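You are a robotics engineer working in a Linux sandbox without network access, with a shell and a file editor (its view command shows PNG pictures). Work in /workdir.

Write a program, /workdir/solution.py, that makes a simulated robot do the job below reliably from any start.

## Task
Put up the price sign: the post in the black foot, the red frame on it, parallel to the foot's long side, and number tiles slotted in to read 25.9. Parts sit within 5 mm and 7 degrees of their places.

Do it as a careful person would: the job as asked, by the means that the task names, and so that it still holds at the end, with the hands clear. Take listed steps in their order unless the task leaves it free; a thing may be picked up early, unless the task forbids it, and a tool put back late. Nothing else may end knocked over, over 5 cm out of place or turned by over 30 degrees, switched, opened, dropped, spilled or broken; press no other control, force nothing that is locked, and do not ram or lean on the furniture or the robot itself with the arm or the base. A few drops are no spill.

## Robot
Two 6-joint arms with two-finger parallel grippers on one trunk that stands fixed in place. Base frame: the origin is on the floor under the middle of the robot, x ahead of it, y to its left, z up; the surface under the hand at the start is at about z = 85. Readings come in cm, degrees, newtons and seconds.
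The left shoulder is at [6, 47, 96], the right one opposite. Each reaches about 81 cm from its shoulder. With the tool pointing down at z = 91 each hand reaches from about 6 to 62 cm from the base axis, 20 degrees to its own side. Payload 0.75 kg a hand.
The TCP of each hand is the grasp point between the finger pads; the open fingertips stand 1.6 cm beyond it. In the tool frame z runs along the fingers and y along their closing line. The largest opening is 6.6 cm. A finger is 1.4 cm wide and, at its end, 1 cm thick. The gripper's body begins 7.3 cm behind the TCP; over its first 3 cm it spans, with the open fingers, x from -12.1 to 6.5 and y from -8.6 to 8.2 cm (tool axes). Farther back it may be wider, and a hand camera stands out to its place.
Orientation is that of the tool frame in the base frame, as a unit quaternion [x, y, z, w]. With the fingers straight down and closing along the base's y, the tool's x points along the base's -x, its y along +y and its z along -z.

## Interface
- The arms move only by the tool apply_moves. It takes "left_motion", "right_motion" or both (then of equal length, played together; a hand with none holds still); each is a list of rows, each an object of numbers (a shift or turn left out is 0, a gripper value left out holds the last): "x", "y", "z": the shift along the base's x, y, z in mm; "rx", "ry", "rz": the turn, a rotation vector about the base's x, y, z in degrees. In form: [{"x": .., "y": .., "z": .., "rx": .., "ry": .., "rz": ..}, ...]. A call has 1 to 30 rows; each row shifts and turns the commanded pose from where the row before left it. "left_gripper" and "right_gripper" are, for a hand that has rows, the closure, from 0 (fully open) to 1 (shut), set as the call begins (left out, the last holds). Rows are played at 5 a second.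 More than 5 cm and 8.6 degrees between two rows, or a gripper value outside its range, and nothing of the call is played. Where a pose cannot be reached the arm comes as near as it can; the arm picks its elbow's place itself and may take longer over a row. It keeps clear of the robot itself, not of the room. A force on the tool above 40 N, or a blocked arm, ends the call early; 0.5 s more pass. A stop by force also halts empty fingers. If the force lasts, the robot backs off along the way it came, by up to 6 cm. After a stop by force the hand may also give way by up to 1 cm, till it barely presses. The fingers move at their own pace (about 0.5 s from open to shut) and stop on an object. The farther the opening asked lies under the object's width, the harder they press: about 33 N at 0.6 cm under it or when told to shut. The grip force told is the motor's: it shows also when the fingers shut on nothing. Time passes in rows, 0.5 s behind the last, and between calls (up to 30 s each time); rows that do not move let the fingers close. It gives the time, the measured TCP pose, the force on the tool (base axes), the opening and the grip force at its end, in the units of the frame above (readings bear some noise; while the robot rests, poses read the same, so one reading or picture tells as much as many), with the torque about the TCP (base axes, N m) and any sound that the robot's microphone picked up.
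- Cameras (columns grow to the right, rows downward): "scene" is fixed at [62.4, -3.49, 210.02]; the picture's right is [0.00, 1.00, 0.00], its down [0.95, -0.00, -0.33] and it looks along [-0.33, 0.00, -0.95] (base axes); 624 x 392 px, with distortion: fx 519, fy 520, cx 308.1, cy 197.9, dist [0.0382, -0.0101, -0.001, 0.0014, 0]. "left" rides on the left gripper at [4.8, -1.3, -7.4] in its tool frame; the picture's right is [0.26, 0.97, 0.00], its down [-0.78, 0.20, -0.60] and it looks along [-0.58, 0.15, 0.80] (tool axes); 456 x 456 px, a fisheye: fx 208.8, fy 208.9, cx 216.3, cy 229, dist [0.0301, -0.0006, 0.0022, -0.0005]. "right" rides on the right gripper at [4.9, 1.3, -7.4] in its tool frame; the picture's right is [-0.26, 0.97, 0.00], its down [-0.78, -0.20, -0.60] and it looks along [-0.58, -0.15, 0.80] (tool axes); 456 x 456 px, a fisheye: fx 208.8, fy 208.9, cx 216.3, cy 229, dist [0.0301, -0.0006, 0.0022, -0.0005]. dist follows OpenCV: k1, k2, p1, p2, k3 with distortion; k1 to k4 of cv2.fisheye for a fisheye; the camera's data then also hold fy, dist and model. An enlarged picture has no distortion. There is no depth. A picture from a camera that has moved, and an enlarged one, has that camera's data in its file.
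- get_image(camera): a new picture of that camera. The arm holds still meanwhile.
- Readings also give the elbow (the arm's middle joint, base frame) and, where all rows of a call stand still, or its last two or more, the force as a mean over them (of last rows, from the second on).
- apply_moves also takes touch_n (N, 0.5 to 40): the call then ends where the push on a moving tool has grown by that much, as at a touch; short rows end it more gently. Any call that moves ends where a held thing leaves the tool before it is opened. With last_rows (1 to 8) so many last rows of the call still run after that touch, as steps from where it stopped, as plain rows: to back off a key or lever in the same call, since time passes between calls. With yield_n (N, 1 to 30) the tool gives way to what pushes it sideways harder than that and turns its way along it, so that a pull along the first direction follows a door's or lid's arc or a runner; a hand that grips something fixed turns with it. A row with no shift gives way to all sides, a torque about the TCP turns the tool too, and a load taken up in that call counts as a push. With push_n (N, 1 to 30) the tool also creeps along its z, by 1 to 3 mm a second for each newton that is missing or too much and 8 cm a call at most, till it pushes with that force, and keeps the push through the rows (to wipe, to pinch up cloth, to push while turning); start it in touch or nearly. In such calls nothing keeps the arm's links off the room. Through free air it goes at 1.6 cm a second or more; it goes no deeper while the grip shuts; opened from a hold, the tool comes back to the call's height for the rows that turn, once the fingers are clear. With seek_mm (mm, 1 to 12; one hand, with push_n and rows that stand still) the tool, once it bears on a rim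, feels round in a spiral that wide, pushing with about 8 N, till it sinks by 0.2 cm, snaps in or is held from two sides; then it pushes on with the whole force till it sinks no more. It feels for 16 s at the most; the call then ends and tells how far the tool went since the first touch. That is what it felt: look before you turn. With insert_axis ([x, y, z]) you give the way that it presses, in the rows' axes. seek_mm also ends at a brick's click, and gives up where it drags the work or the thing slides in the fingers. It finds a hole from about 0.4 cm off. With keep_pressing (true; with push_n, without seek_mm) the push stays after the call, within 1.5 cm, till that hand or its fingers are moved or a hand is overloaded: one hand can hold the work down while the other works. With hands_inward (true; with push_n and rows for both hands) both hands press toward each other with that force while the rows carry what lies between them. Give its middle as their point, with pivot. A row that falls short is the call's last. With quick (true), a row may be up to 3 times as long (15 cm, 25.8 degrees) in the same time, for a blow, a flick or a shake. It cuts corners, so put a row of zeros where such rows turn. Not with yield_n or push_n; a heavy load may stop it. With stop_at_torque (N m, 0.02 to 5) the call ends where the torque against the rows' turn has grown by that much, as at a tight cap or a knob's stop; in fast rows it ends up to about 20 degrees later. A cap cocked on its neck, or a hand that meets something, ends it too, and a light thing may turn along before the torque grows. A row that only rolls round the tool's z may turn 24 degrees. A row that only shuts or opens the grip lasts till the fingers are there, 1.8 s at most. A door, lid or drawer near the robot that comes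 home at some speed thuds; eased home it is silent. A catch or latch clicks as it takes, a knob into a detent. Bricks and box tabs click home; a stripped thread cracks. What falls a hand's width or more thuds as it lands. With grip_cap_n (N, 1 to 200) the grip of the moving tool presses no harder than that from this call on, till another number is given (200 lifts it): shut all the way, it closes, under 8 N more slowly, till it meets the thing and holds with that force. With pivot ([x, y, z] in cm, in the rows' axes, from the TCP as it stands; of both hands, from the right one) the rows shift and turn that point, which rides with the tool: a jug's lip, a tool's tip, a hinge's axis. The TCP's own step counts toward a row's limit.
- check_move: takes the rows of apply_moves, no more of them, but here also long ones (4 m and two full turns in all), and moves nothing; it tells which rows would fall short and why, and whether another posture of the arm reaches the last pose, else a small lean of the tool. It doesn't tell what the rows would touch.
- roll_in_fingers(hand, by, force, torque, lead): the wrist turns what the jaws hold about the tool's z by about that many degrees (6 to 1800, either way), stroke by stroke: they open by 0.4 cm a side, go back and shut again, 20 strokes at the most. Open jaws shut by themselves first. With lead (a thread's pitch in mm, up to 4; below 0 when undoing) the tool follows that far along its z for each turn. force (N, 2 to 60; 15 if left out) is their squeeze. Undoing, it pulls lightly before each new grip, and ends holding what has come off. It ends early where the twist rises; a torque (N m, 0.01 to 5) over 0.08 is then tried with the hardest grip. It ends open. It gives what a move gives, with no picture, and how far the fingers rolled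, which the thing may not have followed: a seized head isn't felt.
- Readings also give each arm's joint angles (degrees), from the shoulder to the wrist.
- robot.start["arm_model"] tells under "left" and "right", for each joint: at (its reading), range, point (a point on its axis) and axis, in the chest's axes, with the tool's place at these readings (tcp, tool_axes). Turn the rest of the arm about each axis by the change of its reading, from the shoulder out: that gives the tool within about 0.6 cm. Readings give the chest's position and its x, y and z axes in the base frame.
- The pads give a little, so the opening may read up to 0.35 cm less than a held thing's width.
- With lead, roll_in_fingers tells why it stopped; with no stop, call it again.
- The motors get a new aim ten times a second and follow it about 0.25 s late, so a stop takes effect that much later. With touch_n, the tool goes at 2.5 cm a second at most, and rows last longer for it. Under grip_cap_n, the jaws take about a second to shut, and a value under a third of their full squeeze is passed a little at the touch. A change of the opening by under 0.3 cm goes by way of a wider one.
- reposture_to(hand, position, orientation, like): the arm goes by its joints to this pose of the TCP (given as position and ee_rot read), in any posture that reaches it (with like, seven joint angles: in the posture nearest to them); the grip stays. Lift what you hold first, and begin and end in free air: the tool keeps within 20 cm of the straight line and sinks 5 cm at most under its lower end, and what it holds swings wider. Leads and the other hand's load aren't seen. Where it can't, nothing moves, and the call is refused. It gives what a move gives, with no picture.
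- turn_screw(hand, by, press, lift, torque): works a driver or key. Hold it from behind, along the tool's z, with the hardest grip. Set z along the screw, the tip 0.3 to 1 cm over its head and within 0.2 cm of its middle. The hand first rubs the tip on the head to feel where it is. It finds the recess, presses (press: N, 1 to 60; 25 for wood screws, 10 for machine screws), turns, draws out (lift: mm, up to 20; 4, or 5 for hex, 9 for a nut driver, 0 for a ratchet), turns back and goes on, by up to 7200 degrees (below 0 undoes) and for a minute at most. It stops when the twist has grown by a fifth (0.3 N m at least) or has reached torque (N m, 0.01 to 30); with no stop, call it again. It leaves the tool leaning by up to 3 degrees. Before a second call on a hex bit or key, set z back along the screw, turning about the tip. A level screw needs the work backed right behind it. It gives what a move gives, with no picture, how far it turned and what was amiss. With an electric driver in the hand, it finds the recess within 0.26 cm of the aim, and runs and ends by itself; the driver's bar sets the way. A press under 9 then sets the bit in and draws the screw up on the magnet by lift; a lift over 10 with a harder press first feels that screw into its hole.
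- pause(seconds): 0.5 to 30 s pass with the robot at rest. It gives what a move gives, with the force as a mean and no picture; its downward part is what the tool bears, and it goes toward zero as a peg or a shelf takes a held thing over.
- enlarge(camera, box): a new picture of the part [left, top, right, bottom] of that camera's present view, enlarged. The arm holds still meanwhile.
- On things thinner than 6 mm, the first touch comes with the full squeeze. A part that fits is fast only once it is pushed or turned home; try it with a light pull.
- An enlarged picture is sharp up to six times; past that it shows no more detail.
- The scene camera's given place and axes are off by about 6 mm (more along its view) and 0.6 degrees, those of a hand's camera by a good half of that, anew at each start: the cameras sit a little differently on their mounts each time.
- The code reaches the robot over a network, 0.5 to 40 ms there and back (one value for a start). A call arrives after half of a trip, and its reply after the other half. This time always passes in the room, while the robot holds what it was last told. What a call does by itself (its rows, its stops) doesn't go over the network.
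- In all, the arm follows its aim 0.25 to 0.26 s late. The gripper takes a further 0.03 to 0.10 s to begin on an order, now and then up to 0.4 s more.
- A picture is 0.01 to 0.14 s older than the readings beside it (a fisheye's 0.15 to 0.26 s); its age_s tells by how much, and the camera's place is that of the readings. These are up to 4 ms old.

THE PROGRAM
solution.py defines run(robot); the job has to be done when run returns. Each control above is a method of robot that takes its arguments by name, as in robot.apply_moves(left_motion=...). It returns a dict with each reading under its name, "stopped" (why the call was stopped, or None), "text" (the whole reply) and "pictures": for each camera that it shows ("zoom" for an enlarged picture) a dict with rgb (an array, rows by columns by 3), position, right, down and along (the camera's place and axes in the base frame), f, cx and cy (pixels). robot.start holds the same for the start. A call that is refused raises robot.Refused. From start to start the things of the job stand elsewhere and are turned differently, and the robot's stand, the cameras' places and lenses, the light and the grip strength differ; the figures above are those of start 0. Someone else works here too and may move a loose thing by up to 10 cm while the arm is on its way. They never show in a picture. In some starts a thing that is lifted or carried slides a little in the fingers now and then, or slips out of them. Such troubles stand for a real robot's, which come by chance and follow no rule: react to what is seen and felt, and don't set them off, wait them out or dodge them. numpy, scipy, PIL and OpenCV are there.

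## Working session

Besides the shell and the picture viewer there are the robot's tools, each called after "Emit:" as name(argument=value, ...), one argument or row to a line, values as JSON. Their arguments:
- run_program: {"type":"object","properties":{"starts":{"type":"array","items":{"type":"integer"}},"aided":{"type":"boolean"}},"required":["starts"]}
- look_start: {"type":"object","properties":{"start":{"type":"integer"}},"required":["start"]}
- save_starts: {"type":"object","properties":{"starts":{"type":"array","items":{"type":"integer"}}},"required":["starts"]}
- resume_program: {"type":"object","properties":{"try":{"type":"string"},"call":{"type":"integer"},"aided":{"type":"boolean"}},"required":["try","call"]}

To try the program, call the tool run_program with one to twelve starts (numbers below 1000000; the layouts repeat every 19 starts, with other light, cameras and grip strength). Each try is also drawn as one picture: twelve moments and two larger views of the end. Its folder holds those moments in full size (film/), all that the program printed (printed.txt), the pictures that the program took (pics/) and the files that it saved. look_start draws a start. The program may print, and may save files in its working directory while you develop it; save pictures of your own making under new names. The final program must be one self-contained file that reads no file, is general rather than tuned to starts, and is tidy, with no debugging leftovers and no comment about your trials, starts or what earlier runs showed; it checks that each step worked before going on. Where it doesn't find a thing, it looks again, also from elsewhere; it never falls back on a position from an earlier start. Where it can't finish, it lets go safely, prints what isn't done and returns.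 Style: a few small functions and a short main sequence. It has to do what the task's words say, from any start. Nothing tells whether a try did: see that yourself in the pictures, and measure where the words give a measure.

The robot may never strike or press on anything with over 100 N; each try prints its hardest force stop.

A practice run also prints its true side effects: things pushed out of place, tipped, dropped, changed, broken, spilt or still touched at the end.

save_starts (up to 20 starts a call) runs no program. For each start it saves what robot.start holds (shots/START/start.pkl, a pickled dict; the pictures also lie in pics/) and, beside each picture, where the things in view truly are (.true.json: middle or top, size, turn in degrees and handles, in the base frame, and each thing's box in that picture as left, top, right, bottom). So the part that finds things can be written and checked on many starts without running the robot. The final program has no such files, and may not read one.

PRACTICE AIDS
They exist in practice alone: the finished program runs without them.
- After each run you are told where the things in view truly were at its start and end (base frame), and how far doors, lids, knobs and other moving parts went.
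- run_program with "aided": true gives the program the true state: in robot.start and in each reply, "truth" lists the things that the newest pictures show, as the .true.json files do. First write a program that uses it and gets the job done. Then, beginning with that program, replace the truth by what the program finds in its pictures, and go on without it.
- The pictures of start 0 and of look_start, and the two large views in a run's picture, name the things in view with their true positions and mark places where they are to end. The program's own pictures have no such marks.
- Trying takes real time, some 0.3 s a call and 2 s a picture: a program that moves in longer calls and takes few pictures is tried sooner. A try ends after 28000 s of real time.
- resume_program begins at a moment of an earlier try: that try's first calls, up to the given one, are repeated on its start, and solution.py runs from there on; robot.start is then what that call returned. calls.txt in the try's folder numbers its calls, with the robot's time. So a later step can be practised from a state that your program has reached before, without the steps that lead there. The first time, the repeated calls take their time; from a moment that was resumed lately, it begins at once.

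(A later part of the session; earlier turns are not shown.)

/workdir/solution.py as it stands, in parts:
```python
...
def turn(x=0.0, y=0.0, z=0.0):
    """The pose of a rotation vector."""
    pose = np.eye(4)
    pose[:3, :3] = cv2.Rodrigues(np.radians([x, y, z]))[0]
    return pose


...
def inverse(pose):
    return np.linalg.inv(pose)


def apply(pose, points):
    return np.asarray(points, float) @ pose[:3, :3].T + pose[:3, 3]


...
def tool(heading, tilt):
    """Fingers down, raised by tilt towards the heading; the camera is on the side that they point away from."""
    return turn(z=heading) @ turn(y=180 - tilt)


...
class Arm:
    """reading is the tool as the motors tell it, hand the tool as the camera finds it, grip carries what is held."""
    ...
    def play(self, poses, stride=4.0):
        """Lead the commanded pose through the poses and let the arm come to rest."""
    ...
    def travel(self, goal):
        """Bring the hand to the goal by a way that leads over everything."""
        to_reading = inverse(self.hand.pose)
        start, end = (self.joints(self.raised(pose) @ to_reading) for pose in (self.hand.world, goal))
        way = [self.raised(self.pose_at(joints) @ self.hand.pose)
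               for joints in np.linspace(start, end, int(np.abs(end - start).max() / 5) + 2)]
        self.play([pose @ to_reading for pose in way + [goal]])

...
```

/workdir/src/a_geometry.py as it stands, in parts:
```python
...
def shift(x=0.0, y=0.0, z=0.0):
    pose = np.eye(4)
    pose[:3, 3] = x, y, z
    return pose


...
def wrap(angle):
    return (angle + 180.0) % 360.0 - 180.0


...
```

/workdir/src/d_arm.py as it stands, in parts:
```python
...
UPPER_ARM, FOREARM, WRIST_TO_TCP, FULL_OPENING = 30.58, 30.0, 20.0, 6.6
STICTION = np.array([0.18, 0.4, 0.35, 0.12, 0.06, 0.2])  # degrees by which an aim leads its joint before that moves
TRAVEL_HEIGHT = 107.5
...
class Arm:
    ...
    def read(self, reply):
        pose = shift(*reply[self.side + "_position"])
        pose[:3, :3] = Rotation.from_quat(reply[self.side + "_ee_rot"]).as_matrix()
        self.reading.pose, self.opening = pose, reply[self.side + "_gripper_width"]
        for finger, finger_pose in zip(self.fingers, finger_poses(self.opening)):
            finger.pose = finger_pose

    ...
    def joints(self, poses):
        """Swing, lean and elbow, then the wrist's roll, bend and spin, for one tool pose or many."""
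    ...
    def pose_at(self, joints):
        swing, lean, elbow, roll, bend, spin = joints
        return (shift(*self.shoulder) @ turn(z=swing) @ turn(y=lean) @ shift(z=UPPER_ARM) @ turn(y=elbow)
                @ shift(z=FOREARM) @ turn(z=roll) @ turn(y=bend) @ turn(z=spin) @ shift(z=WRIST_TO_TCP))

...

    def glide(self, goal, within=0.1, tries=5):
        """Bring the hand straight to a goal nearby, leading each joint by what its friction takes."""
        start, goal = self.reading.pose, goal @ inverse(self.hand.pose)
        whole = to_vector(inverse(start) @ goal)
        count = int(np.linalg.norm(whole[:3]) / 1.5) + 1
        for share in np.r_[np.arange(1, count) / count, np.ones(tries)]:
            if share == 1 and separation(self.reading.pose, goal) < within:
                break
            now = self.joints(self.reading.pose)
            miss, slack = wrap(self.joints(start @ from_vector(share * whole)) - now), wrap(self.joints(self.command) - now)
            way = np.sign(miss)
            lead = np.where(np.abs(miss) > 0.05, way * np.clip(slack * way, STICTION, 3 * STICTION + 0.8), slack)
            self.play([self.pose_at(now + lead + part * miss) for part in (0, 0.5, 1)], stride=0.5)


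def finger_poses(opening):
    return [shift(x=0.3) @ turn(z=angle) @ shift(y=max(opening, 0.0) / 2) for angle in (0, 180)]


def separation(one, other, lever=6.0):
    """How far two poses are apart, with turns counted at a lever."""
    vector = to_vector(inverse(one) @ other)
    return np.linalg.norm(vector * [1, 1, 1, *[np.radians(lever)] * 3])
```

```bash
cd /workdir && cat > an3.py <<'E'
import pickle,numpy as np,sys
np.set_printoptions(precision=2,suppress=True,linewidth=200,floatmode='fixed',sign=' ')
log=pickle.load(open(sys.argv[1],'rb'))
w=lambda a:(a+180)%360-180
for e in log[int(sys.argv[2]):int(sys.argv[3])]:
    print(e['side'][0],str(e['k'])[:2].rjust(2),'dc',w(e['c']-e['c0']),'dq',w(e['q']-e['q0']),'slack',w(e['c']-e['q']))
E
python an3.py runs/009_start0/log.pkl 0 50
```

```text
l No dc [ 50.05 -35.21  18.05  -0.06  16.01  49.93] dq [ 50.38 -34.69  16.77  -0.92  16.66  49.85] slack [-0.33 -0.52  1.28  0.85 -0.65  0.08]
r tr dc [ -13.98   -7.65   16.91   32.16  -44.23 -109.58] dq [ -14.35   -5.77   15.34   33.18  -41.76 -109.98] slack [ 0.36 -1.89  1.57 -1.03 -2.46  0.40]
r  0 dc [ 0.13  2.67 -4.51 -1.21  4.15  1.84] dq [-0.02  1.22 -3.07 -0.61  3.62  0.91] slack [ 0.52 -0.44  0.12 -1.62 -1.93  1.33]
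r  0 dc [ 0.16 -0.84  0.70 -0.13 -1.04  0.93] dq [ 0.01  0.01 -0.14 -0.61 -0.53  1.53] slack [ 0.67 -1.30  0.96 -1.15 -2.43  0.73]
r  0 dc [ 0.15 -0.86  0.61  0.01 -0.00 -1.53] dq [ 0.01 -0.16  0.12  0.03 -0.04 -1.04] slack [ 0.80 -1.99  1.45 -1.17 -2.40  0.24]
r  0 dc [ 0.13 -0.69  0.49 -0.02  0.00  0.44] dq [ 0.01 -0.71  0.45  0.07 -0.14  0.10] slack [ 0.93 -1.98  1.50 -1.27 -2.26  0.58]
r  0 dc [ 0.13  0.01  0.04  0.01 -0.00  0.34] dq [ 0.15 -0.02 -0.01 -0.18  0.41  0.33] slack [ 0.90 -1.94  1.55 -1.08 -2.67  0.59]
r  0 dc [-0.02  0.04  0.06  1.28  0.00  0.01] dq [ 0.05 -0.08  0.14  1.49 -0.23  0.08] slack [ 0.83 -1.83  1.47 -1.29 -2.45  0.52]
r  1 dc [ 0.21 -0.04 -1.88 -0.12  1.35  0.57] dq [ 0.06  0.00 -1.52 -0.39  1.12  0.60] slack [ 0.98 -1.87  1.11 -1.02 -2.22  0.49]
r  1 dc [ 0.14 -0.04  1.46  1.28 -0.00 -0.03] dq [ 0.20 -0.06  0.90  1.38  0.10 -0.02] slack [ 0.93 -1.84  1.67 -1.12 -2.31  0.48]
r  1 dc [-1.16  0.02  0.56 -1.24  0.00 -0.01] dq [-0.52  0.10  0.29 -0.95  0.23 -0.05] slack [ 0.29 -1.92  1.93 -1.40 -2.55  0.52]
r  1 dc [ 0.47 -0.07  0.18 -0.04 -0.00  0.04] dq [-0.02 -0.14  0.30 -0.18  0.17  0.20] slack [ 0.78 -1.85  1.81 -1.26 -2.72  0.36]
r  1 dc [ 0.49  2.32 -0.04  0.00  0.00 -0.72] dq [ 0.32  1.03  0.27 -0.03 -0.47 -0.62] slack [ 0.94 -0.57  1.50 -1.23 -2.25  0.26]
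r  1 dc [ 0.17 -0.97 -2.16  0.00  0.00  0.46] dq [ 0.12  0.22 -2.02 -0.02  0.46  0.26] slack [ 0.99 -1.77  1.36 -1.20 -2.70  0.46]
r  2 dc [ 0.00  0.00  1.72  1.84  0.29 -1.75] dq [ 0.08 -0.07  1.10  1.57  0.18 -1.18] slack [ 0.90 -1.70  1.98 -0.92 -2.59 -0.10]
r  2 dc [-1.17  2.17  0.49 -1.04 -0.00  0.40] dq [-0.61  1.26  0.63 -0.65 -0.00 -0.22] slack [ 0.35 -0.79  1.83 -1.32 -2.59  0.52]
r  2 dc [ 0.53 -1.19 -0.02 -0.24  0.00  0.32] dq [ 0.02 -0.06  0.29 -0.17  0.05  0.27] slack [ 0.87 -1.91  1.52 -1.38 -2.64  0.56]
r  2 dc [ 0.51 -1.13 -2.18  0.00  0.00  0.04] dq [ 0.30 -0.60 -2.28 -0.15  0.50  0.30] slack [ 1.08 -2.44  1.62 -1.24 -3.14  0.30]
r  2 dc [ 0.21 -0.09  1.97  0.00  0.00 -0.76] dq [ 0.27 -0.26  0.81 -0.06  0.05 -0.29] slack [ 1.02 -2.27  2.79 -1.18 -3.20 -0.17]
r  2 dc [-1.26  0.00  0.23 -0.02  0.00  0.03] dq [-0.77 -0.07  0.77 -0.10 -0.13 -0.21] slack [ 0.53 -2.20  2.25 -1.09 -3.07  0.07]
r  3 dc [ 1.22 -3.09  2.92 -3.47 -3.52  3.01] dq [ 0.68 -3.14  3.06 -3.08 -3.96  2.04] slack [ 1.07 -2.15  2.11 -1.48 -2.63  1.04]
r  3 dc [ 0.54  0.00  0.00 -0.07  0.00  0.84] dq [ 0.57 -0.01 -0.00 -0.30  0.12  0.96] slack [ 1.04 -2.14  2.11 -1.25 -2.75  0.91]
r  3 dc [-0.03  0.00  0.00 -0.00  0.00 -1.24] dq [ 0.05 -0.13  0.10 -0.15  0.30 -0.51] slack [ 0.96 -2.01  2.01 -1.09 -3.05  0.19]
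r  3 dc [-1.22 -0.01 -0.00  1.28  0.00  0.40] dq [-0.73 -0.06  0.16  1.36 -0.23 -0.09] slack [ 0.47 -1.96  1.85 -1.17 -2.81  0.68]
r  3 dc [ 0.65  2.41 -0.00 -1.28  0.00  0.48] dq [-0.02  1.29  0.21 -0.87  0.02  0.10] slack [ 1.14 -0.84  1.63 -1.59 -2.83  1.06]
r  3 dc [ 0.67 -1.24 -2.20  0.00  0.00  0.38] dq [ 0.58 -0.05 -2.11 -0.02  0.25  0.54] slack [ 1.23 -2.02  1.54 -1.57 -3.08  0.90]
r  4 dc [ 0.09 -0.85  1.25  1.83  1.93 -1.17] dq [ 0.25 -1.17  1.34  1.36  0.99 -0.42] slack [ 1.08 -1.70  1.46 -1.09 -2.14  0.15]
r  4 dc [-1.41  2.40 -1.89 -1.21 -0.00  0.40] dq [-0.73  1.61 -1.75 -0.91  0.74 -0.23] slack [ 0.40 -0.91  1.31 -1.40 -2.88  0.78]
r  4 dc [ 0.58 -1.31  1.66 -0.07  0.00  0.58] dq [-0.04 -0.01  0.67 -0.10 -0.08  0.65] slack [ 1.03 -2.21  2.30 -1.36 -2.80  0.71]
r  4 dc [ 0.63 -1.09  0.54  0.00  0.00 -0.98] dq [ 0.60 -1.15  0.63 -0.11  0.11 -0.42] slack [ 1.06 -2.15  2.21 -1.26 -2.91  0.15]
r  4 dc [ 0.03  0.00  0.00  0.00 -0.00  0.40] dq [ 0.06 -0.19  0.33  0.18 -0.10 -0.23] slack [ 1.03 -1.96  1.88 -1.44 -2.82  0.78]
r  4 dc [-0.03  0.04  0.03  0.00  0.00  0.58] dq [-0.05 -0.02 -0.06 -0.27  0.17  0.62] slack [ 1.05 -1.90  1.97 -1.17 -2.99  0.74]
r  5 dc [-0.00  0.03  1.55  1.79  0.54 -1.96] dq [ 0.06 -0.05  1.30  1.74  0.17 -1.23] slack [ 0.99 -1.82  2.22 -1.11 -2.62  0.02]
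r  5 dc [-1.23  2.30  0.00 -1.23 -0.00  0.40] dq [-0.62  1.22  0.62 -0.87 -0.21 -0.15] slack [ 0.37 -0.73  1.59 -1.47 -2.40  0.57]
r  5 dc [ 0.55 -1.13 -2.20 -0.05  0.00  0.37] dq [-0.03 -0.07 -1.67 -0.36  0.08  0.39] slack [ 0.96 -1.79  1.07 -1.16 -2.48  0.55]
r  5 dc [ 0.59 -1.06  1.42  0.00  0.00 -0.02] dq [ 0.55 -0.85  0.45  0.05  0.21  0.11] slack [ 0.99 -2.00  2.04 -1.20 -2.69  0.42]
r  5 dc [ 0.03 -0.21  0.78 -0.05  0.00 -0.75] dq [ 0.03 -0.21  1.05  0.10 -0.19 -0.62] slack [ 0.99 -2.00  1.77 -1.35 -2.49  0.29]
r  5 dc [-0.00 -0.00 -2.20  0.04  0.00  0.49] dq [-0.03 -0.03 -1.84 -0.09  0.50  0.12] slack [ 1.02 -1.97  1.41 -1.22 -3.00  0.67]
r  6 dc [-2.52 -2.76  5.92  5.02 -6.84 -7.03] dq [-1.95 -2.60  4.83  4.41 -6.62 -6.03] slack [ 0.46 -2.13  2.49 -0.62 -3.22 -0.33]
r  6 dc [ 0.64 -0.03  0.44 -0.74 -0.00 -0.13] dq [ 0.04 -0.11  0.49 -0.44 -0.12 -0.49] slack [ 1.06 -2.05  2.44 -0.92 -3.10  0.04]
r  6 dc [ 0.60 -0.05 -0.00 -0.30  0.00  0.53] dq [ 0.62 -0.11  0.29 -0.16 -0.10 -0.03] slack [ 1.05 -1.98  2.15 -1.06 -2.99  0.59]
r  6 dc [-0.01  2.45  0.00 -0.14 -0.00  0.39] dq [ 0.10  1.13  0.36 -0.09 -0.43  0.18] slack [ 0.94 -0.67  1.79 -1.12 -2.56  0.79]
r  6 dc [-1.23 -1.07 -2.20 -0.06 -0.00  0.21] dq [-0.65  0.20 -1.75 -0.15  0.22  0.45] slack [ 0.35 -1.93  1.35 -1.02 -2.78  0.55]
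r  6 dc [ 0.53 -1.26  1.70  1.24  0.00 -0.99] dq [-0.02 -1.28  1.08  1.09 -0.14 -0.59] slack [ 0.91 -1.91  1.97 -0.87 -2.64  0.14]
r  7 dc [-1.20 -0.23  0.22  1.05 -0.05 -0.72] dq [-0.63 -0.01  0.03  0.79  0.14 -0.35] slack [ 0.34 -2.13  2.15 -0.62 -2.82 -0.24]
r  7 dc [ 0.52 -0.09 -0.00 -0.74  1.66 -0.04] dq [ 0.04 -0.24  0.13 -0.30  1.68 -0.12] slack [ 0.82 -1.97  2.02 -1.05 -2.84 -0.16]
r  7 dc [ 0.48  0.03  0.00 -0.43 -0.00  0.44] dq [ 0.27 -0.05 -0.01 -0.53  0.01 -0.14] slack [ 1.02 -1.89  2.03 -0.95 -2.85  0.42]
r  7 dc [ 0.21  2.37 -0.00  1.17  0.00  0.22] dq [ 0.35  1.25  0.03  0.74  0.15  0.64] slack [ 0.87 -0.77  2.00 -0.52 -3.00 -0.00]
r  7 dc [-1.20 -1.17  0.00 -0.64  0.00 -0.62] dq [-0.75  0.10  0.04 -0.03  0.06 -0.59] slack [ 0.43 -2.04  1.96 -1.14 -3.06 -0.03]
r  7 dc [ 0.61 -1.23 -0.00 -0.62  0.00  0.40] dq [ 0.03 -1.21  0.04 -0.65 -0.24  0.10] slack [ 1.00 -2.06  1.93 -1.11 -2.82  0.28]
```

```bash
cd /workdir && cat explore6.py | head -70; python - <<'E'
import pickle
log=pickle.load(open('runs/006_start0/log.pkl','rb'))
print(len(log)); print(log[5])
E
python an3.py runs/009_start4/log.pkl 1 30
```

```text
def run(robot):
    L=Arm(robot,'left'); R=Arm(robot,'right')
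    def rest(A): A.last=robot.pause(seconds=1.0)
    R.goto([28,-30,112],tool(20,0))
    L.goto([28,25,108],tool(0,20))
    L.goto([30,19,100],tool(3,20),fix=1)
    L.goto([30,19,92],tool(3,20),fix=1)
    L.grip(1)
    L.goto([30,19,106],tool(3,20))
    L.goto([34,14,108],tool(-90,20),fix=1); rest(L)
    t=find(robot.get_image(camera='scene')['truth'],'price frame'); print(t)
    c=np.array(t['centre']); ax=Rz(t['yaw'])[:,0]
    e=c+8.8*ax+[0,0,3]
    R.goto([30,-25,110],tool(80,50))
    for yaw,tilt,d in ((t['yaw']+180,92,14),(t['yaw']+180,60,14),(t['yaw']+150,70,14),(t['yaw']+205,70,14)):
        R.view(e,yaw,tilt,d,zoom=False); rest(R)
        snap(robot,'right',e,1.6); snap(robot,'right',e-[0,0,2.5],5)
    R.goto([28,-30,112],tool(60,50))
    L.goto([40,12,106],tool(-25,20),fix=1); rest(L)
    t=find(robot.get_image(camera='scene')['truth'],'price frame'); print(t)
    c=np.array(t['centre']); ax=Rz(t['yaw'])[:,0]
    for yaw,tilt,d in ((t['yaw']+90,90,20),(t['yaw']+90,50,18)):
        R.view(c+2*ax+[0,0,2],yaw,tilt,d,zoom=False); rest(R)
        snap(robot,'right',c,10); snap(robot,'right',c+5*ax+[0,0,2],4.5); snap(robot,'right',c-3*ax+[0,0,2],4.5)
    robot.get_image(camera='left')
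172
{'side': 'right', 'tag': 'rand', 'cp': array([ 35.20996307, -25.26255   , 102.50490686]), 'cR': array([[ 0.00410512, -0.99965241,  0.02604256],
       [-0.78542491,  0.01289594,  0.6188226 ],
       [-0.61894334, -0.02299482, -0.78509896]]), 'p': array([ 35.38, -25.62, 102.55]), 'R': array([[-0.01528085, -0.99986991, -0.00516367],
       [-0.78354031,  0.00876622,  0.62127911],
       [-0.62115302,  0.01353961, -0.78357234]]), 'q': [16.9, -7.5, 0.0, 113.5, 40.1, 67.3, -86.2], 'F': array([7.8, 1.7, 1.1]), 'M': [-0.11, 0.08, 0.0], 'mF': [7.5, 1.4, 1.73], 't': 9.0, 'stopped': None}
r tr dc [ -12.99    0.51    5.12   32.12  -40.50 -108.70] dq [ -13.36    1.55    3.44   33.22  -38.20 -109.08] slack [ 0.37 -1.04  1.68 -1.10 -2.30  0.38]
r  0 dc [ 0.14  2.67 -4.51 -1.28  4.15  1.83] dq [ 0.01  2.37 -3.70 -1.45  3.90  1.73] slack [ 0.49 -0.74  0.88 -0.94 -2.06  0.48]
r  0 dc [ 0.12 -1.14  1.23  1.22 -1.04  0.10] dq [-0.03  0.07  0.38  1.28 -0.83  0.20] slack [ 0.65 -1.95  1.72 -1.00 -2.27  0.37]
r  0 dc [ 0.16 -1.21  0.85 -1.12  0.00 -0.68] dq [-0.05 -1.06  0.96 -0.67 -0.00 -0.70] slack [ 0.85 -2.10  1.62 -1.45 -2.27  0.40]
r  0 dc [ 0.20 -0.05 -2.07 -0.16 -0.00  0.60] dq [ 0.04 -0.13 -1.51 -0.09  0.22  0.24] slack [ 1.02 -2.02  1.05 -1.52 -2.48  0.76]
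r  0 dc [ 0.16 -0.02  1.40 -0.00  0.00  0.36] dq [ 0.19 -0.02  1.10 -0.03 -0.54 -0.01] slack [ 0.99 -2.02  1.35 -1.50 -1.94  1.13]
r  0 dc [-0.02 -0.00  0.30  0.00  0.00  0.37] dq [ 0.22 -0.07  0.28 -0.23  0.08  0.60] slack [ 0.75 -1.96  1.37 -1.27 -2.02  0.90]
r  1 dc [ 0.21 -0.04 -1.79 -0.14  0.92  0.57] dq [ 0.07  0.07 -1.48 -0.29  1.21  0.72] slack [ 0.89 -2.06  1.06 -1.12 -2.30  0.75]
r  1 dc [ 0.14 -0.04  1.41  0.04  0.00 -1.10] dq [ 0.13 -0.13  1.08  0.03 -0.40 -0.78] slack [ 0.90 -1.97  1.39 -1.11 -1.91  0.43]
r  1 dc [ 0.01  0.03  0.33  0.01  0.00  0.63] dq [-0.00  0.01 -0.01  0.04  0.43  0.20] slack [ 0.91 -1.96  1.74 -1.14 -2.34  0.86]
r  1 dc [ 0.01  0.02  0.34 -0.03  0.00  0.43] dq [ 0.04 -0.06  0.49  0.01  0.01  0.53] slack [ 0.88 -1.89  1.59 -1.19 -2.35  0.76]
r  1 dc [-0.03  2.36 -2.09 -0.04  0.00 -1.06] dq [ 0.06  1.23 -1.39 -0.09 -0.13 -0.26] slack [ 0.79 -0.76  0.90 -1.14 -2.22 -0.04]
r  1 dc [-1.06 -1.16  1.25  0.05  0.00  0.40] dq [-0.60 -0.06  0.99  0.08 -0.46 -0.22] slack [ 0.33 -1.85  1.15 -1.17 -1.76  0.58]
r  2 dc [ 0.00  0.04  1.66  1.82 -0.66 -1.83] dq [-0.00 -0.00  1.60  1.55 -0.64 -1.52] slack [ 0.33 -1.81  1.21 -0.91 -1.78  0.28]
r  2 dc [ 0.00  0.04  0.06 -1.03 -0.00  0.48] dq [-0.01  0.01 -0.06 -0.43  0.41  0.09] slack [ 0.34 -1.78  1.33 -1.50 -2.19  0.67]
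r  2 dc [ 0.01  0.03  0.12 -0.25  0.00  0.39] dq [ 0.00 -0.06  0.08 -0.67  0.35  0.55] slack [ 0.35 -1.69  1.37 -1.09 -2.54  0.51]
r  2 dc [ 0.01  2.18  0.04  1.28  0.00 -0.87] dq [-0.03  1.14  0.30  1.16 -0.10 -0.63] slack [ 0.39 -0.66  1.10 -0.97 -2.44  0.27]
r  2 dc [ 0.04 -1.06 -1.72 -1.09  0.00  0.47] dq [ 0.02 -0.03 -1.32 -1.03 -0.39  0.32] slack [ 0.41 -1.68  0.71 -1.02 -2.05  0.42]
r  2 dc [ 0.02 -1.03  1.06 -0.06  0.00  0.15] dq [-0.06 -0.76  0.25 -0.17  0.13  0.09] slack [ 0.49 -1.95  1.52 -0.91 -2.18  0.48]
r  3 dc [ 0.42 -1.71  1.27 -1.01 -0.50  1.28] dq [ 0.01 -1.79  1.43 -0.63 -0.67  1.14] slack [ 0.90 -1.87  1.36 -1.28 -2.01  0.62]
r  3 dc [ 0.86 -1.56  1.01 -1.38 -1.65  1.54] dq [ 0.95 -1.44  0.94 -1.57 -1.53  1.47] slack [ 0.81 -1.99  1.42 -1.09 -2.13  0.69]
r  3 dc [-1.08 -0.12  0.07  1.28  0.00  0.07] dq [-0.55 -0.23  0.23  1.30  0.12  0.22] slack [ 0.28 -1.87  1.26 -1.11 -2.26  0.54]
r  3 dc [ 0.46  2.39 -1.77 -1.23 -0.00 -0.89] dq [ 0.03  1.34 -1.50 -1.18  0.06 -0.68] slack [ 0.71 -0.83  0.99 -1.16 -2.32  0.33]
r  3 dc [ 0.43 -1.23  1.34 -0.05  0.00  0.53] dq [ 0.08  0.02  0.43  0.11  0.40 -0.05] slack [ 1.06 -2.08  1.90 -1.32 -2.72  0.91]
r  3 dc [ 0.35 -1.17  0.86 -0.00 -0.00  0.58] dq [ 0.49 -1.02  0.99 -0.18 -0.26  0.65] slack [ 0.92 -2.23  1.77 -1.14 -2.46  0.84]
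r  3 dc [-1.24  0.00 -2.20  0.02  0.00 -1.11] dq [-0.60 -0.13 -1.45 -0.12 -0.17 -0.72] slack [ 0.28 -2.10  1.01 -1.00 -2.30  0.45]
r  4 dc [ 0.09 -0.77  1.23  1.25  1.16 -0.71] dq [-0.12 -0.79  0.50  1.25  0.94 -0.74] slack [ 0.49 -2.08  1.75 -1.00 -2.07  0.48]
r  4 dc [ 0.21 -0.00  0.73 -1.12  0.00  0.68] dq [-0.00 -0.10  0.91 -0.40  0.23  0.31] slack [ 0.70 -1.98  1.57 -1.72 -2.30  0.86]
r  4 dc [ 0.21  0.02 -2.10 -0.16 -0.00  0.37] dq [ 0.04 -0.07 -1.77 -0.62  0.08  0.72] slack [ 0.87 -1.89  1.24 -1.26 -2.38  0.51]
```

```bash
cd /workdir && cat kin.py | head -60; cat > an4.py <<'E'
import pickle,numpy as np,sys
np.set_printoptions(precision=2,suppress=True,linewidth=200,floatmode='fixed',sign=' ')
exec(''.join(open('src/'+f).read() for f in ['a_geometry.py','b_parts.py','c_vision.py','d_arm.py']))
class A(Arm):
    def __init__(s,side): s.shoulder=np.array([6.0, 47.0 if side == "left" else -47.0, 96.0])
for st in (0,4,17):
    log=pickle.load(open(f'runs/006_start{st}/log.pkl','rb'))
    D=[]
    for e in log:
        a=A(e['side']); P=shift(*e['p']); P[:3,:3]=e['R']
        q=np.delete(e['q'],2)
        D.append(np.r_[e['side']=='left',wrap(a.joints(P)-q*[1,1,1,1,1,1]), a.pose_at(q)[:3,3]-e['p']])
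    D=np.array(D)
    for s in (0,1):
        d=D[D[:,0]==s][:,1:]
        if len(d): print(st,s,len(d),'mean',d.mean(0),'sd',d.std(0),'diff sd',np.diff(d,axis=0).std(0)/1.414)
print([e['tag'] for e in log][::5])
E
python an4.py
```

```text
import numpy as np
from scipy.spatial.transform import Rotation as Rot
def Rz(a): return Rot.from_euler('z',a,degrees=True).as_matrix()
def Ry(a): return Rot.from_euler('y',a,degrees=True).as_matrix()
def Rx(a): return Rot.from_euler('x',a,degrees=True).as_matrix()
def fk_model(m,q):
    R=np.eye(3);t=np.zeros(3)
    for j in range(7):
        a=np.array(m['axis'][j]); 
        if not a.any(): continue
        r=Rot.from_rotvec(a/np.linalg.norm(a)*np.radians(q[j]-m['at'][j])).as_matrix(); p=np.array(m['point'][j])
        t=t+R@(p-r@p); R=R@r
    return R@np.array(m['tcp'])+t+[0,0,96], R@np.array(m['tool_axes']).T
if __name__=='__main__':
    import pickle
    for i in (0,3,11):
        s=pickle.load(open(f'shots/{i}/start.pkl','rb'))
        for side in ('left','right'):
            m=s['arm_model'][side]
            p,R=fk_model(m,[0]*7); print(side,p.round(2),R.round(3).tolist())
            p,R=fk_model(m,m['at']); print('   ',p,s[side+'_position'],Rot.from_matrix(R).as_quat().round(3),s[side+'_ee_rot'])
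            for j in (0,1,3,4,5,6):
                q=[0]*7;q[j]=10
                p2,R2=fk_model(m,q); p,R=fk_model(m,[0]*7)
                print('      ',j,Rot.from_matrix(R2@R.T).as_rotvec(degrees=True).round(2),(p2-p).round(2))
0 0 115 mean [ -0.02  11.20 -11.22   0.04   0.01   0.03  -4.83  -2.89   0.95] sd [ 0.04  0.05  0.07  0.08  0.07  0.08  0.91  1.29  0.75] diff sd [ 0.04  0.04  0.06  0.08  0.06  0.08  0.15  0.23  0.31]
0 1 57 mean [-94.08  11.19 -11.23 -44.90   0.00  80.15  -3.88  79.63   1.81] sd [ 1.13  0.04  0.07  2.58  0.08  3.12  0.05  1.00  0.13] diff sd [ 1.01  0.04  0.07  2.35  0.08  2.74  0.05  1.04  0.12]
4 0 115 mean [ -0.03  11.20 -11.23   0.04   0.03   0.02  -4.82  -2.90   0.97] sd [ 0.04  0.05  0.07  0.08  0.08  0.08  0.92  1.28  0.76] diff sd [ 0.03  0.04  0.06  0.08  0.06  0.08  0.15  0.23  0.31]
4 1 57 mean [-93.84  11.19 -11.22 -45.24  -0.00  80.23  -3.89  79.42   1.79] sd [ 1.17  0.04  0.06  2.75  0.07  3.17  0.05  1.06  0.13] diff sd [ 1.03  0.04  0.05  2.47  0.05  2.88  0.05  1.06  0.13]
17 0 115 mean [ -0.02  11.20 -11.22   0.04   0.01   0.01  -4.82  -2.90   0.98] sd [ 0.04  0.05  0.07  0.08  0.08  0.08  0.92  1.29  0.76] diff sd [ 0.04  0.05  0.06  0.07  0.08  0.08  0.15  0.23  0.32]
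17 1 57 mean [-93.64  11.20 -11.22 -45.48  -0.01  80.66  -3.90  79.53   1.83] sd [ 1.18  0.05  0.08  2.66  0.07  3.15  0.05  1.04  0.12] diff sd [ 1.09  0.05  0.08  2.46  0.07  2.83  0.05  1.06  0.12]
['big', 'rand', 'rand', 'rand', 'rand', 'rand', 'down', 'down', 'up', 'up', 'x', 'x', 'rand', 'rand', 'rand', 'rand', 'rand', 'back', 'down', 'down', 'up', 'up', 'x', 'big', 'rand', 'rand', 'rand', 'rand', 'rand', 'down', 'down', 'up', 'up', 'x', 'x']
```

```bash
cd /workdir && cat > test_settle.py <<'E'
def run(robot):
    np.set_printoptions(precision=2,suppress=True,linewidth=170,floatmode='fixed',sign=' ')
    L,R=Arm(robot,'left'),Arm(robot,'right')
    rng=np.random.default_rng(1)
    L.travel(shift(25,47,115)@tool(0,0))
    A=R; A.travel(shift(36,-2,109)@tool(85,45))
    sl=lambda: wrap(A.joints(A.command)-A.joints(A.reading.pose))
    for k in range(8):
        dq=np.zeros(6); dq[[2,2,0,0,4,4,1,1][k]]=[1.5,-1.5][k%2]
        A.play([A.pose_at(A.joints(A.command)+dq)],stride=0.3)
        print('move',dq,sl())
        for t in (0.5,0.5,2):
            A.read(robot.pause(seconds=t)); print('   pause',t,sl())
        for t in range(2):
            A.play([]); print('   still  ',sl())
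        A.play([shift(z=0.001)@A.command]); print('   tiny   ',sl())
E
cat src/[a-d]*.py test_settle.py > solution.py
```

```text
(no output)
```

Emit:
run_program(
  starts=[0],
  aided=true,
)

```text
start 0: the program ran to its end; ended at 83 s after 58 calls; force stops 0; side effects: none; picture: runs/010_start0/film.png
truly, at the start (base frame, cm): sign foot middle [33.4, 2.4, 86.9], turned 90.0 degrees; sign post middle [31.7, -12.1, 91.1], turned -72.0 degrees; price frame middle [36.3, 19.0, 88.8], turned 3.0 degrees; number two tile middle [34.5, -30.1, 88.9], turned -72.0 degrees; number five tile middle [36.0, -16.6, 88.9], turned -72.0 degrees; number nine tile middle [39.8, -28.4, 88.9], turned -72.0 degrees; number eight tile middle [30.7, -18.3, 88.9], turned -72.0 degrees; number one tile middle [32.6, -24.2, 88.9], turned -72.0 degrees; number four tile middle [37.9, -22.5, 88.9], turned -72.0 degrees; tile holder middle [34.7, -21.5, 86.2], turned -72.0 degrees; power switch middle [52.7, 20.5, 90.0], turned to 10.0 degrees (shut -10.0, open 10.0); clear key middle [57.5, 18.0, 89.9], slid to -0.0 (shut 0.0, open 0.3); print key middle [57.5, 23.0, 89.9], slid to -0.0 (shut 0.0, open 0.3); price station middle [66.5, 11.5, 95.7], turned -90.0 degrees; left bench drawer middle [42.2, -21.2, 69.1], slid to 0.0 (shut 0.0, open 38.0); right-foot cream plush mule middle [67.0, -17.6, 88.8], turned -87.0 degrees
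truly, at the end (base frame, cm): sign foot middle [33.4, 2.4, 86.9], turned 90.0 degrees; sign post middle [31.7, -12.1, 91.1], turned -72.0 degrees; price frame middle [36.3, 19.0, 88.8], turned 3.0 degrees; number two tile middle [34.5, -30.1, 88.9], turned -72.0 degrees; number five tile middle [36.0, -16.6, 88.9], turned -72.0 degrees; number nine tile middle [39.8, -28.4, 88.9], turned -72.0 degrees; number eight tile middle [30.7, -18.3, 88.9], turned -72.0 degrees; number four tile middle [37.9, -22.5, 88.9], turned -72.0 degrees; number one tile middle [32.6, -24.2, 88.9], turned -72.0 degrees; tile holder middle [34.7, -21.5, 86.2], turned -72.0 degrees; power switch middle [52.7, 20.5, 90.0], turned to 10.0 degrees (shut -10.0, open 10.0); clear key middle [57.5, 18.0, 89.9], slid to -0.0 (shut 0.0, open 0.3); print key middle [57.5, 23.0, 89.9], slid to -0.0 (shut 0.0, open 0.3); price station middle [66.5, 11.5, 95.7], turned -90.0 degrees; right-foot cream plush mule middle [67.0, -17.6, 88.8], turned -87.0 degrees; left bench drawer middle [42.2, -21.2, 69.1], slid to 0.0 (shut 0.0, open 38.0)
truly, parts that move: power switch turns from -10 (shut) to 10 (open) degrees: 10 at the start, 10 to 10 on the way, 10 at the end; clear key slides from 0 (shut) to 3 (open) mm: -0 at the start, -0 to -0 on the way, -0 at the end; print key slides from 0 (shut) to 3 (open) mm: -0 at the start, -0 to -0 on the way, -0 at the end; left bench drawer slides from 0 (shut) to 380 (open) mm: 0 at the start, 0 to 0 on the way, 0 at the end
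1.66  1.06 -0.96 -2.59  0.43]
   pause 2 [ 0.43 -1.60  1.08 -0.92 -2.53  0.38]
   still   [ 0.43 -1.60  1.12 -0.91 -2.56  0.35]
   still   [ 0.38 -1.56  1.11 -0.76 -2.44  0.27]
   tiny    [ 0.37 -1.57  1.17 -0.74 -2.47  0.24]
move [ 1.50  0.00  0.00  0.00  0.00  0.00] [ 0.80 -1.54  1.16 -1.16 -2.21  0.43]
   pause 0.5 [ 0.79 -1.52  1.14 -1.15 -2.20  0.43]
   pause 0.5 [ 0.78 -1.51  1.12 -1.15 -2.19  0.42]
   pause 2 [ 0.74 -1.40  0.95 -1.17 -2.01  0.46]
   still   [ 0.70 -1.38  0.91 -1.15 -1.98  0.43]
   still   [ 0.69 -1.36  0.90 -1.15 -1.97  0.42]
   tiny    [ 0.68 -1.35  0.89 -1.14 -1.97  0.40]
move [-1.50  0.00  0.00  0.00  0.00  0.00] [ 0.39 -1.43  1.05 -1.27 -2.23  0.67]
   pause 0.5 [ 0.42 -1.43  1.06 -1.33 -2.26  0.81]
   pause 0.5 [ 0.42 -1.43  1.08 -1.33 -2.28  0.79]
   pause 2 [ 0.45 -1.44  1.15 -1.32 -2.34  0.78]
   still   [ 0.48 -1.43  1.14 -1.33 -2.37  0.80]
   still   [ 0.49 -1.44  1.16 -1.33 -2.38  0.81]
   tiny    [ 0.47 -1.36  1.05 -1.30 -2.23  0.75]
move [ 0.00  0.00  0.00  0.00  1.50  0.00] [ 0.47 -1.35  1.15 -1.00 -2.35  0.38]
   pause 0.5 [ 0.48 -1.37  1.20 -0.99 -2.40  0.36]
   pause 0.5 [ 0.54 -1.32  1.12 -1.22 -2.30  0.62]
   pause 2 [ 0.48 -1.33  1.24 -1.04 -2.36  0.46]
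   still   [ 0.48 -1.33  1.27 -1.02 -2.39  0.44]
   still   [ 0.49 -1.34  1.31 -1.02 -2.41  0.43]
   tiny    [ 0.48 -1.29  1.24 -1.03 -2.28  0.46]
move [ 0.00  0.00  0.00  0.00 -1.50  0.00] [ 0.51 -1.30  1.27 -1.11 -2.37  0.61]
   pause 0.5 [ 0.51 -1.30  1.29 -1.10 -2.39  0.60]
   pause 0.5 [ 0.51 -1.30  1.29 -1.10 -2.39  0.60]
   pause 2 [ 0.53 -1.30  1.32 -1.10 -2.43  0.59]
   still   [ 0.53 -1.30  1.32 -1.10 -2.43  0.59]
   still   [ 0.53 -1.30  1.32 -1.10 -2.43  0.59]
   tiny    [ 0.58 -1.27  1.25 -1.27 -2.38  0.63]
move [ 0.00  1.50  0.00  0.00  0.00  0.00] [ 0.51 -0.36  0.96 -1.37 -2.13  0.74]
   pause 0.5 [ 0.51 -0.37  0.91 -1.39 -2.08  0.78]
   pause 0.5 [ 0.51 -0.35  0.85 -1.41 -2.05  0.82]
   pause 2 [ 0.56 -0.54  1.14 -1.36 -2.42  0.79]
   still   [ 0.54 -0.51  1.07 -1.32 -2.32  0.62]
   still   [ 0.55 -0.50  1.03 -1.33 -2.30  0.65]
   tiny    [ 0.55 -0.51  1.01 -1.35 -2.28  0.68]
move [ 0.00 -1.50  0.00  0.00  0.00  0.00] [ 0.56 -1.68  0.82 -1.24 -1.88  0.55]
   pause 0.5 [ 0.56 -1.68  0.84 -1.24 -1.90  0.54]
   pause 0.5 [ 0.55 -1.66  0.86 -1.22 -1.92  0.51]
   pause 2 [ 0.55 -1.66  0.87 -1.21 -1.93  0.50]
   still   [ 0.56 -1.64  0.89 -1.21 -1.97  0.49]
   still   [ 0.56 -1.64  0.91 -1.20 -1.98  0.47]
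   tiny    [ 0.55 -1.63  0.92 -1.18 -2.00  0.44]
```

```bash
cd /workdir && head -c 1500 runs/010_start0/calls.txt; head -24 runs/010_start0/printed.txt
```

```text
1 3.6 s apply_moves
2 9.3 s apply_moves
3 11.1 s apply_moves
4 12.1 s pause
5 13.1 s pause
6 15.6 s pause
7 16.5 s apply_moves
8 17.4 s apply_moves
9 18.5 s apply_moves
10 20.2 s apply_moves
11 21.3 s pause
12 22.3 s pause
13 24.8 s pause
14 25.7 s apply_moves
15 26.6 s apply_moves
16 27.7 s apply_moves
17 29.6 s apply_moves
18 30.7 s pause
19 31.7 s pause
20 34.2 s pause
21 35.1 s apply_moves
22 36.0 s apply_moves
23 37.1 s apply_moves
24 39.0 s apply_moves
25 40.0 s pause
26 41.0 s pause
27 43.5 s pause
28 44.5 s apply_moves
29 45.4 s apply_moves
30 46.5 s apply_moves
31 47.8 s apply_moves
32 48.8 s pause
33 49.9 s pause
34 52.4 s pause
35 53.3 s apply_moves
36 54.2 s apply_moves
37 55.3 s apply_moves
38 56.6 s apply_moves
39 57.6 s pause
40 58.6 s pause
41 61.2 s pause
42 62.1 s apply_moves
43 63.0 s apply_moves
44 64.1 s apply_moves
45 66.0 s apply_moves
46 67.0 s pause
47 68.0 s pause
48 70.5 s pause
49 71.5 s apply_moves
50 72.4 s apply_moves
51 73.5 s apply_moves
52 75.4 s apply_moves
53 76.4 s pause
54 77.4 s pause
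55 80.0 s pause
56 80.9 s apply_moves
57 81.8 s apply_moves
58 82.9 s apply_moves
move [ 0.00  0.00  1.50  0.00  0.00  0.00] [ 0.34 -1.81  1.47 -0.97 -2.09  0.54]
   pause 0.5 [ 0.35 -1.79  1.43 -0.98 -2.08  0.56]
   pause 0.5 [ 0.35 -1.77  1.39 -0.99 -2.07  0.57]
   pause 2 [ 0.37 -1.71  1.31 -1.00 -2.05  0.61]
   still   [ 0.38 -1.68  1.25 -1.02 -2.04  0.65]
   still   [ 0.38 -1.68  1.27 -1.02 -2.05  0.63]
   tiny    [ 0.39 -1.66  1.24 -1.02 -2.05  0.65]
move [ 0.00  0.00 -1.50  0.00  0.00  0.00] [ 0.38 -1.63  0.92 -0.76 -2.53  0.24]
   pause 0.5 [ 0.37 -1.57  0.87 -0.77 -2.43  0.26]
   pause 0.5 [ 0.47 -1.66  1.06 -0.96 -2.59  0.43]
   pause 2 [ 0.43 -1.60  1.08 -0.92 -2.53  0.38]
   still   [ 0.43 -1.60  1.12 -0.91 -2.56  0.35]
   still   [ 0.38 -1.56  1.11 -0.76 -2.44  0.27]
   tiny    [ 0.37 -1.57  1.17 -0.74 -2.47  0.24]
move [ 1.50  0.00  0.00  0.00  0.00  0.00] [ 0.80 -1.54  1.16 -1.16 -2.21  0.43]
   pause 0.5 [ 0.79 -1.52  1.14 -1.15 -2.20  0.43]
   pause 0.5 [ 0.78 -1.51  1.12 -1.15 -2.19  0.42]
   pause 2 [ 0.74 -1.40  0.95 -1.17 -2.01  0.46]
   still   [ 0.70 -1.38  0.91 -1.15 -1.98  0.43]
   still   [ 0.69 -1.36  0.90 -1.15 -1.97  0.42]
   tiny    [ 0.68 -1.35  0.89 -1.14 -1.97  0.40]
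move [-1.50  0.00  0.00  0.00  0.00  0.00] [ 0.39 -1.43  1.05 -1.27 -2.23  0.67]
   pause 0.5 [ 0.42 -1.43  1.06 -1.33 -2.26  0.81]
   pause 0.5 [ 0.42 -1.43  1.08 -1.33 -2.28  0.79]
```

```bash
cd /workdir && python - <<'E'
s=open('src/d_arm.py').read()
a=s.index('    def glide(');b=s.index('def finger_poses')
s=s[:a]+'''    def settle(self, goal, within=0.1, onward=(0, 0, -1), tries=5):
        """Bring the hand to a goal nearby, each joint with a run-up the way in which it is to go on.

        So friction always holds it back by the same amount, and what is missed once can be added to the aim.
        """
        goal = goal @ inverse(self.hand.pose)
        wanted = self.joints(goal)
        way = np.where(wrap(self.joints(shift(*onward) @ goal) - wanted) < 0, -1, 1)
        for _ in range(tries):
            aim = wanted + wrap(self.joints(self.command) - self.joints(self.reading.pose))
            self.play([self.pose_at(aim - part * way * RUN_UP) for part in (1, 1, 1, 0.75, 0.5, 0.25, 0)])
            if separation(self.reading.pose, goal) < within:
                break

    def slide(self, x=0.0, y=0.0, z=0.0, stride=0.5):
        self.play([shift(x, y, z) @ self.command], stride)


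'''+s[b:]
s=s.replace('STICTION = np.array([0.18, 0.4, 0.35, 0.12, 0.06, 0.2])  # degrees by which an aim leads its joint before that moves','RUN_UP = np.array([1.2, 2.0, 1.6, 1.2, 1.2, 1.4])  # degrees, a little over what friction takes when a joint turns back')
open('src/d_arm.py','w').write(s)
E
cat > test_settle.py <<'E'
def run(robot):
    np.set_printoptions(precision=2,suppress=True,linewidth=170,floatmode='fixed',sign=' ')
    L,R=Arm(robot,'left'),Arm(robot,'right')
    rng=np.random.default_rng(1)
    L.travel(shift(25,47,115)@tool(0,0))
    for A,base in ((R,shift(36,-2,109)@tool(85,45)),(R,shift(44,-4,109)@tool(20,50)),(L,shift(38,10,106)@tool(-60,30))):
        if A is L: R.travel(shift(25,-47,115)@tool(0,0))
        A.travel(base); print(A.side)
        for k in range(5):
            goal=shift(*(rng.normal(size=3)*0.4))@base@turn(*rng.normal(size=3))
            tip=apply(inverse(goal),goal[:3,3]-[0,0,5])
            miss=lambda dz=0:(apply(A.reading.pose,tip)-apply(goal,tip)-[0,0,dz])
            out=[]
            for t in range(4):
                A.settle(goal,tries=1); out.append('%.2f'%separation(A.reading.pose,goal))
            m=miss(); A.slide(z=-1); m1=miss(-1); A.slide(z=-3.5); m2=miss(-4.5)
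            print(' '.join(out),m,m1,m2); A.slide(z=4.5,stride=2)
E
cat src/[a-d]*.py test_settle.py > solution.py
```

```text
(no output)
```

Emit:
run_program(
  starts=[4],
  aided=true,
)

```text
start 4: the program ran to its end; ended at 253 s after 110 calls; force stops 0; side effects: none; picture: runs/011_start4/film.png
truly, at the start (base frame, cm): sign foot middle [36.1, 0.0, 86.9], turned -17.0 degrees; sign post middle [30.7, -15.5, 91.1], turned -63.0 degrees; price frame middle [36.2, 19.2, 88.8], turned 19.0 degrees; number two tile middle [36.3, -32.8, 88.9], turned -63.0 degrees; number five tile middle [35.7, -19.3, 88.9], turned -63.0 degrees; number nine tile middle [41.3, -30.3, 88.9], turned -63.0 degrees; number eight tile middle [30.7, -21.8, 88.9], turned -63.0 degrees; number one tile middle [33.5, -27.3, 88.9], turned -63.0 degrees; number four tile middle [38.5, -24.8, 88.9], turned -63.0 degrees; tile holder middle [35.1, -24.3, 86.2], turned -63.0 degrees; power switch middle [52.7, 20.5, 90.0], turned to 10.0 degrees (shut -10.0, open 10.0); clear key middle [57.5, 18.0, 89.9], slid to -0.0 (shut 0.0, open 0.3); print key middle [57.5, 23.0, 89.9], slid to -0.0 (shut 0.0, open 0.3); left bench drawer middle [42.2, -21.2, 69.1], slid to 0.0 (shut 0.0, open 38.0); right-foot cream plush mule middle [67.0, -17.6, 88.8], turned -87.0 degrees
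truly, at the end (base frame, cm): sign foot middle [36.1, 0.0, 86.9], turned -17.0 degrees; sign post middle [30.7, -15.5, 91.1], turned -63.0 degrees; price frame middle [36.2, 19.2, 88.8], turned 19.0 degrees; number two tile middle [36.3, -32.8, 88.9], turned -63.0 degrees; number five tile middle [35.7, -19.3, 88.9], turned -63.0 degrees; number nine tile middle [41.3, -30.3, 88.9], turned -63.0 degrees; power switch middle [52.7, 20.5, 90.0], turned to 10.0 degrees (shut -10.0, open 10.0); clear key middle [57.5, 18.0, 89.9], slid to -0.0 (shut 0.0, open 0.3); print key middle [57.5, 23.0, 89.9], slid to -0.0 (shut 0.0, open 0.3); price station middle [66.5, 11.5, 95.7], turned -90.0 degrees; number one tile middle [33.5, -27.3, 88.9], turned -63.0 degrees; number eight tile middle [30.7, -21.8, 88.9], turned -63.0 degrees; number four tile middle [38.5, -24.8, 88.9], turned -63.0 degrees; tile holder middle [35.1, -24.3, 86.2], turned -63.0 degrees; printer lid middle [74.9, 20.5, 93.9], turned to -0.0 degrees (shut 0.0, open 105.0); right-foot cream plush mule middle [67.0, -17.6, 88.8], turned -87.0 degrees
truly, parts that move: power switch turns from -10 (shut) to 10 (open) degrees: 10 at the start, 10 to 10 on the way, 10 at the end; clear key slides from 0 (shut) to 3 (open) mm: -0 at the start, -0 to -0 on the way, -0 at the end; print key slides from 0 (shut) to 3 (open) mm: -0 at the start, -0 to -0 on the way, -0 at the end; left bench drawer slides from 0 (shut) to 380 (open) mm: 0 at the start, 0 to 0 on the way, 0 at the end; printer lid turns from 0 (shut) to 105 (open) degrees: -0 at the start, -0 to -0 on the way, -0 at the end
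right
0.63 0.19 0.17 0.11 [ 0.05 -0.00 -0.09] [-0.00  0.09  0.03] [-0.16  0.02  0.04]
1.18 0.19 0.06 0.19 [ 0.20  0.00  0.07] [ 0.18  0.01  0.15] [ 0.06  0.01  0.08]
1.16 0.09 0.17 0.23 [ 0.02  0.07  0.20] [ 0.07  0.08  0.23] [-0.02  0.12  0.14]
1.51 0.10 0.29 0.14 [ 0.07 -0.12 -0.00] [ 0.03 -0.10 -0.05] [-0.05 -0.16 -0.03]
1.29 0.13 0.20 0.11 [-0.08  0.09  0.03] [-0.17  0.09 -0.00] [-0.21  0.10  0.03]
right
0.11 0.12 0.07 0.05 [-0.05  0.03 -0.03] [-0.10 -0.04 -0.20] [-0.09  0.04  0.01]
1.38 0.17 0.13 0.11 [-0.08  0.06 -0.02] [-0.10  0.09  0.13] [-0.10  0.22  0.00]
1.95 0.15 0.09 0.25 [-0.14 -0.00 -0.21] [-0.11  0.08  0.05] [-0.14  0.06  0.14]
1.36 0.23 0.18 0.10 [-0.05 -0.08  0.02] [-0.03 -0.06  0.00] [-0.11 -0.08  0.02]
1.44 0.13 0.14 0.08 [ 0.08  0.00 -0.04] [ 0.04  0.04 -0.04] [-0.01  0.00  0.06]
left
0.59 0.12 0.12 0.17 [ 0.01 -0.12  0.10] [-0.02 -0.05  0.08] [ 0.01  0.02  0.00]
1.49 0.13 0.25 0.07 [ 0.05 -0.03  0.04] [ 0.05 -0.06  0.01] [ 0.09  0.07  0.08]
1.51 0.18 0.21 0.15 [ 0.15  0.05  0.01] [ 0.08  0.13 -0.02] [ 0.09  0.12 -0.05]
1.75 0.12 0.07 0.18 [-0.09 -0.05 -0.15] [-0.02 -0.02  0.05] [ 0.10  0.01  0.12]
1.44 0.11 0.18 0.16 [-0.11 -0.11 -0.04] [-0.01 -0.09  0.09] [-0.10  0.12 -0.06]
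```

```bash
cd /workdir && cat > test_settle.py <<'E'
def run(robot):
    np.set_printoptions(precision=2,suppress=True,linewidth=170,floatmode='fixed',sign=' ')
    L,R=Arm(robot,'left'),Arm(robot,'right')
    L.travel(shift(25,47,115)@tool(0,0))
    A=R
    for base in (shift(36,-2,109)@tool(85,45),shift(44,-4,109)@tool(20,50)):
        A.travel(base); print(A.side)
        aim=A.joints(base); way=np.where(wrap(A.joints(shift(z=-1)@base)-aim)<0,-1,1)
        for name,parts in (('fast',[1,1,1,.75,.5,.25,0]),('slow',[1,1,1,*np.linspace(1,0,16)]),('ease',[1,1,1,.6,.36,.22,.13,.08,.05,.03,.015,0,0,0]),
                           ('dither',[.7*(-1)**(k//2)*(1-k/26) for k in range(26)]+[0]),('step',[1,1,1,0,0,0])):
            P=[];Q=[]
            for t in range(7):
                A.play([A.pose_at(aim-p*way*RUN_UP) for p in parts])
                P.append(apply(A.reading.pose,[0,0,4])); Q.append(A.joints(A.reading.pose))
            print(name,np.std(P,axis=0,ddof=1),np.std(Q,axis=0,ddof=1),np.mean(P,axis=0))
E
cat src/[a-d]*.py test_settle.py > solution.py
```

```text
(no output)
```

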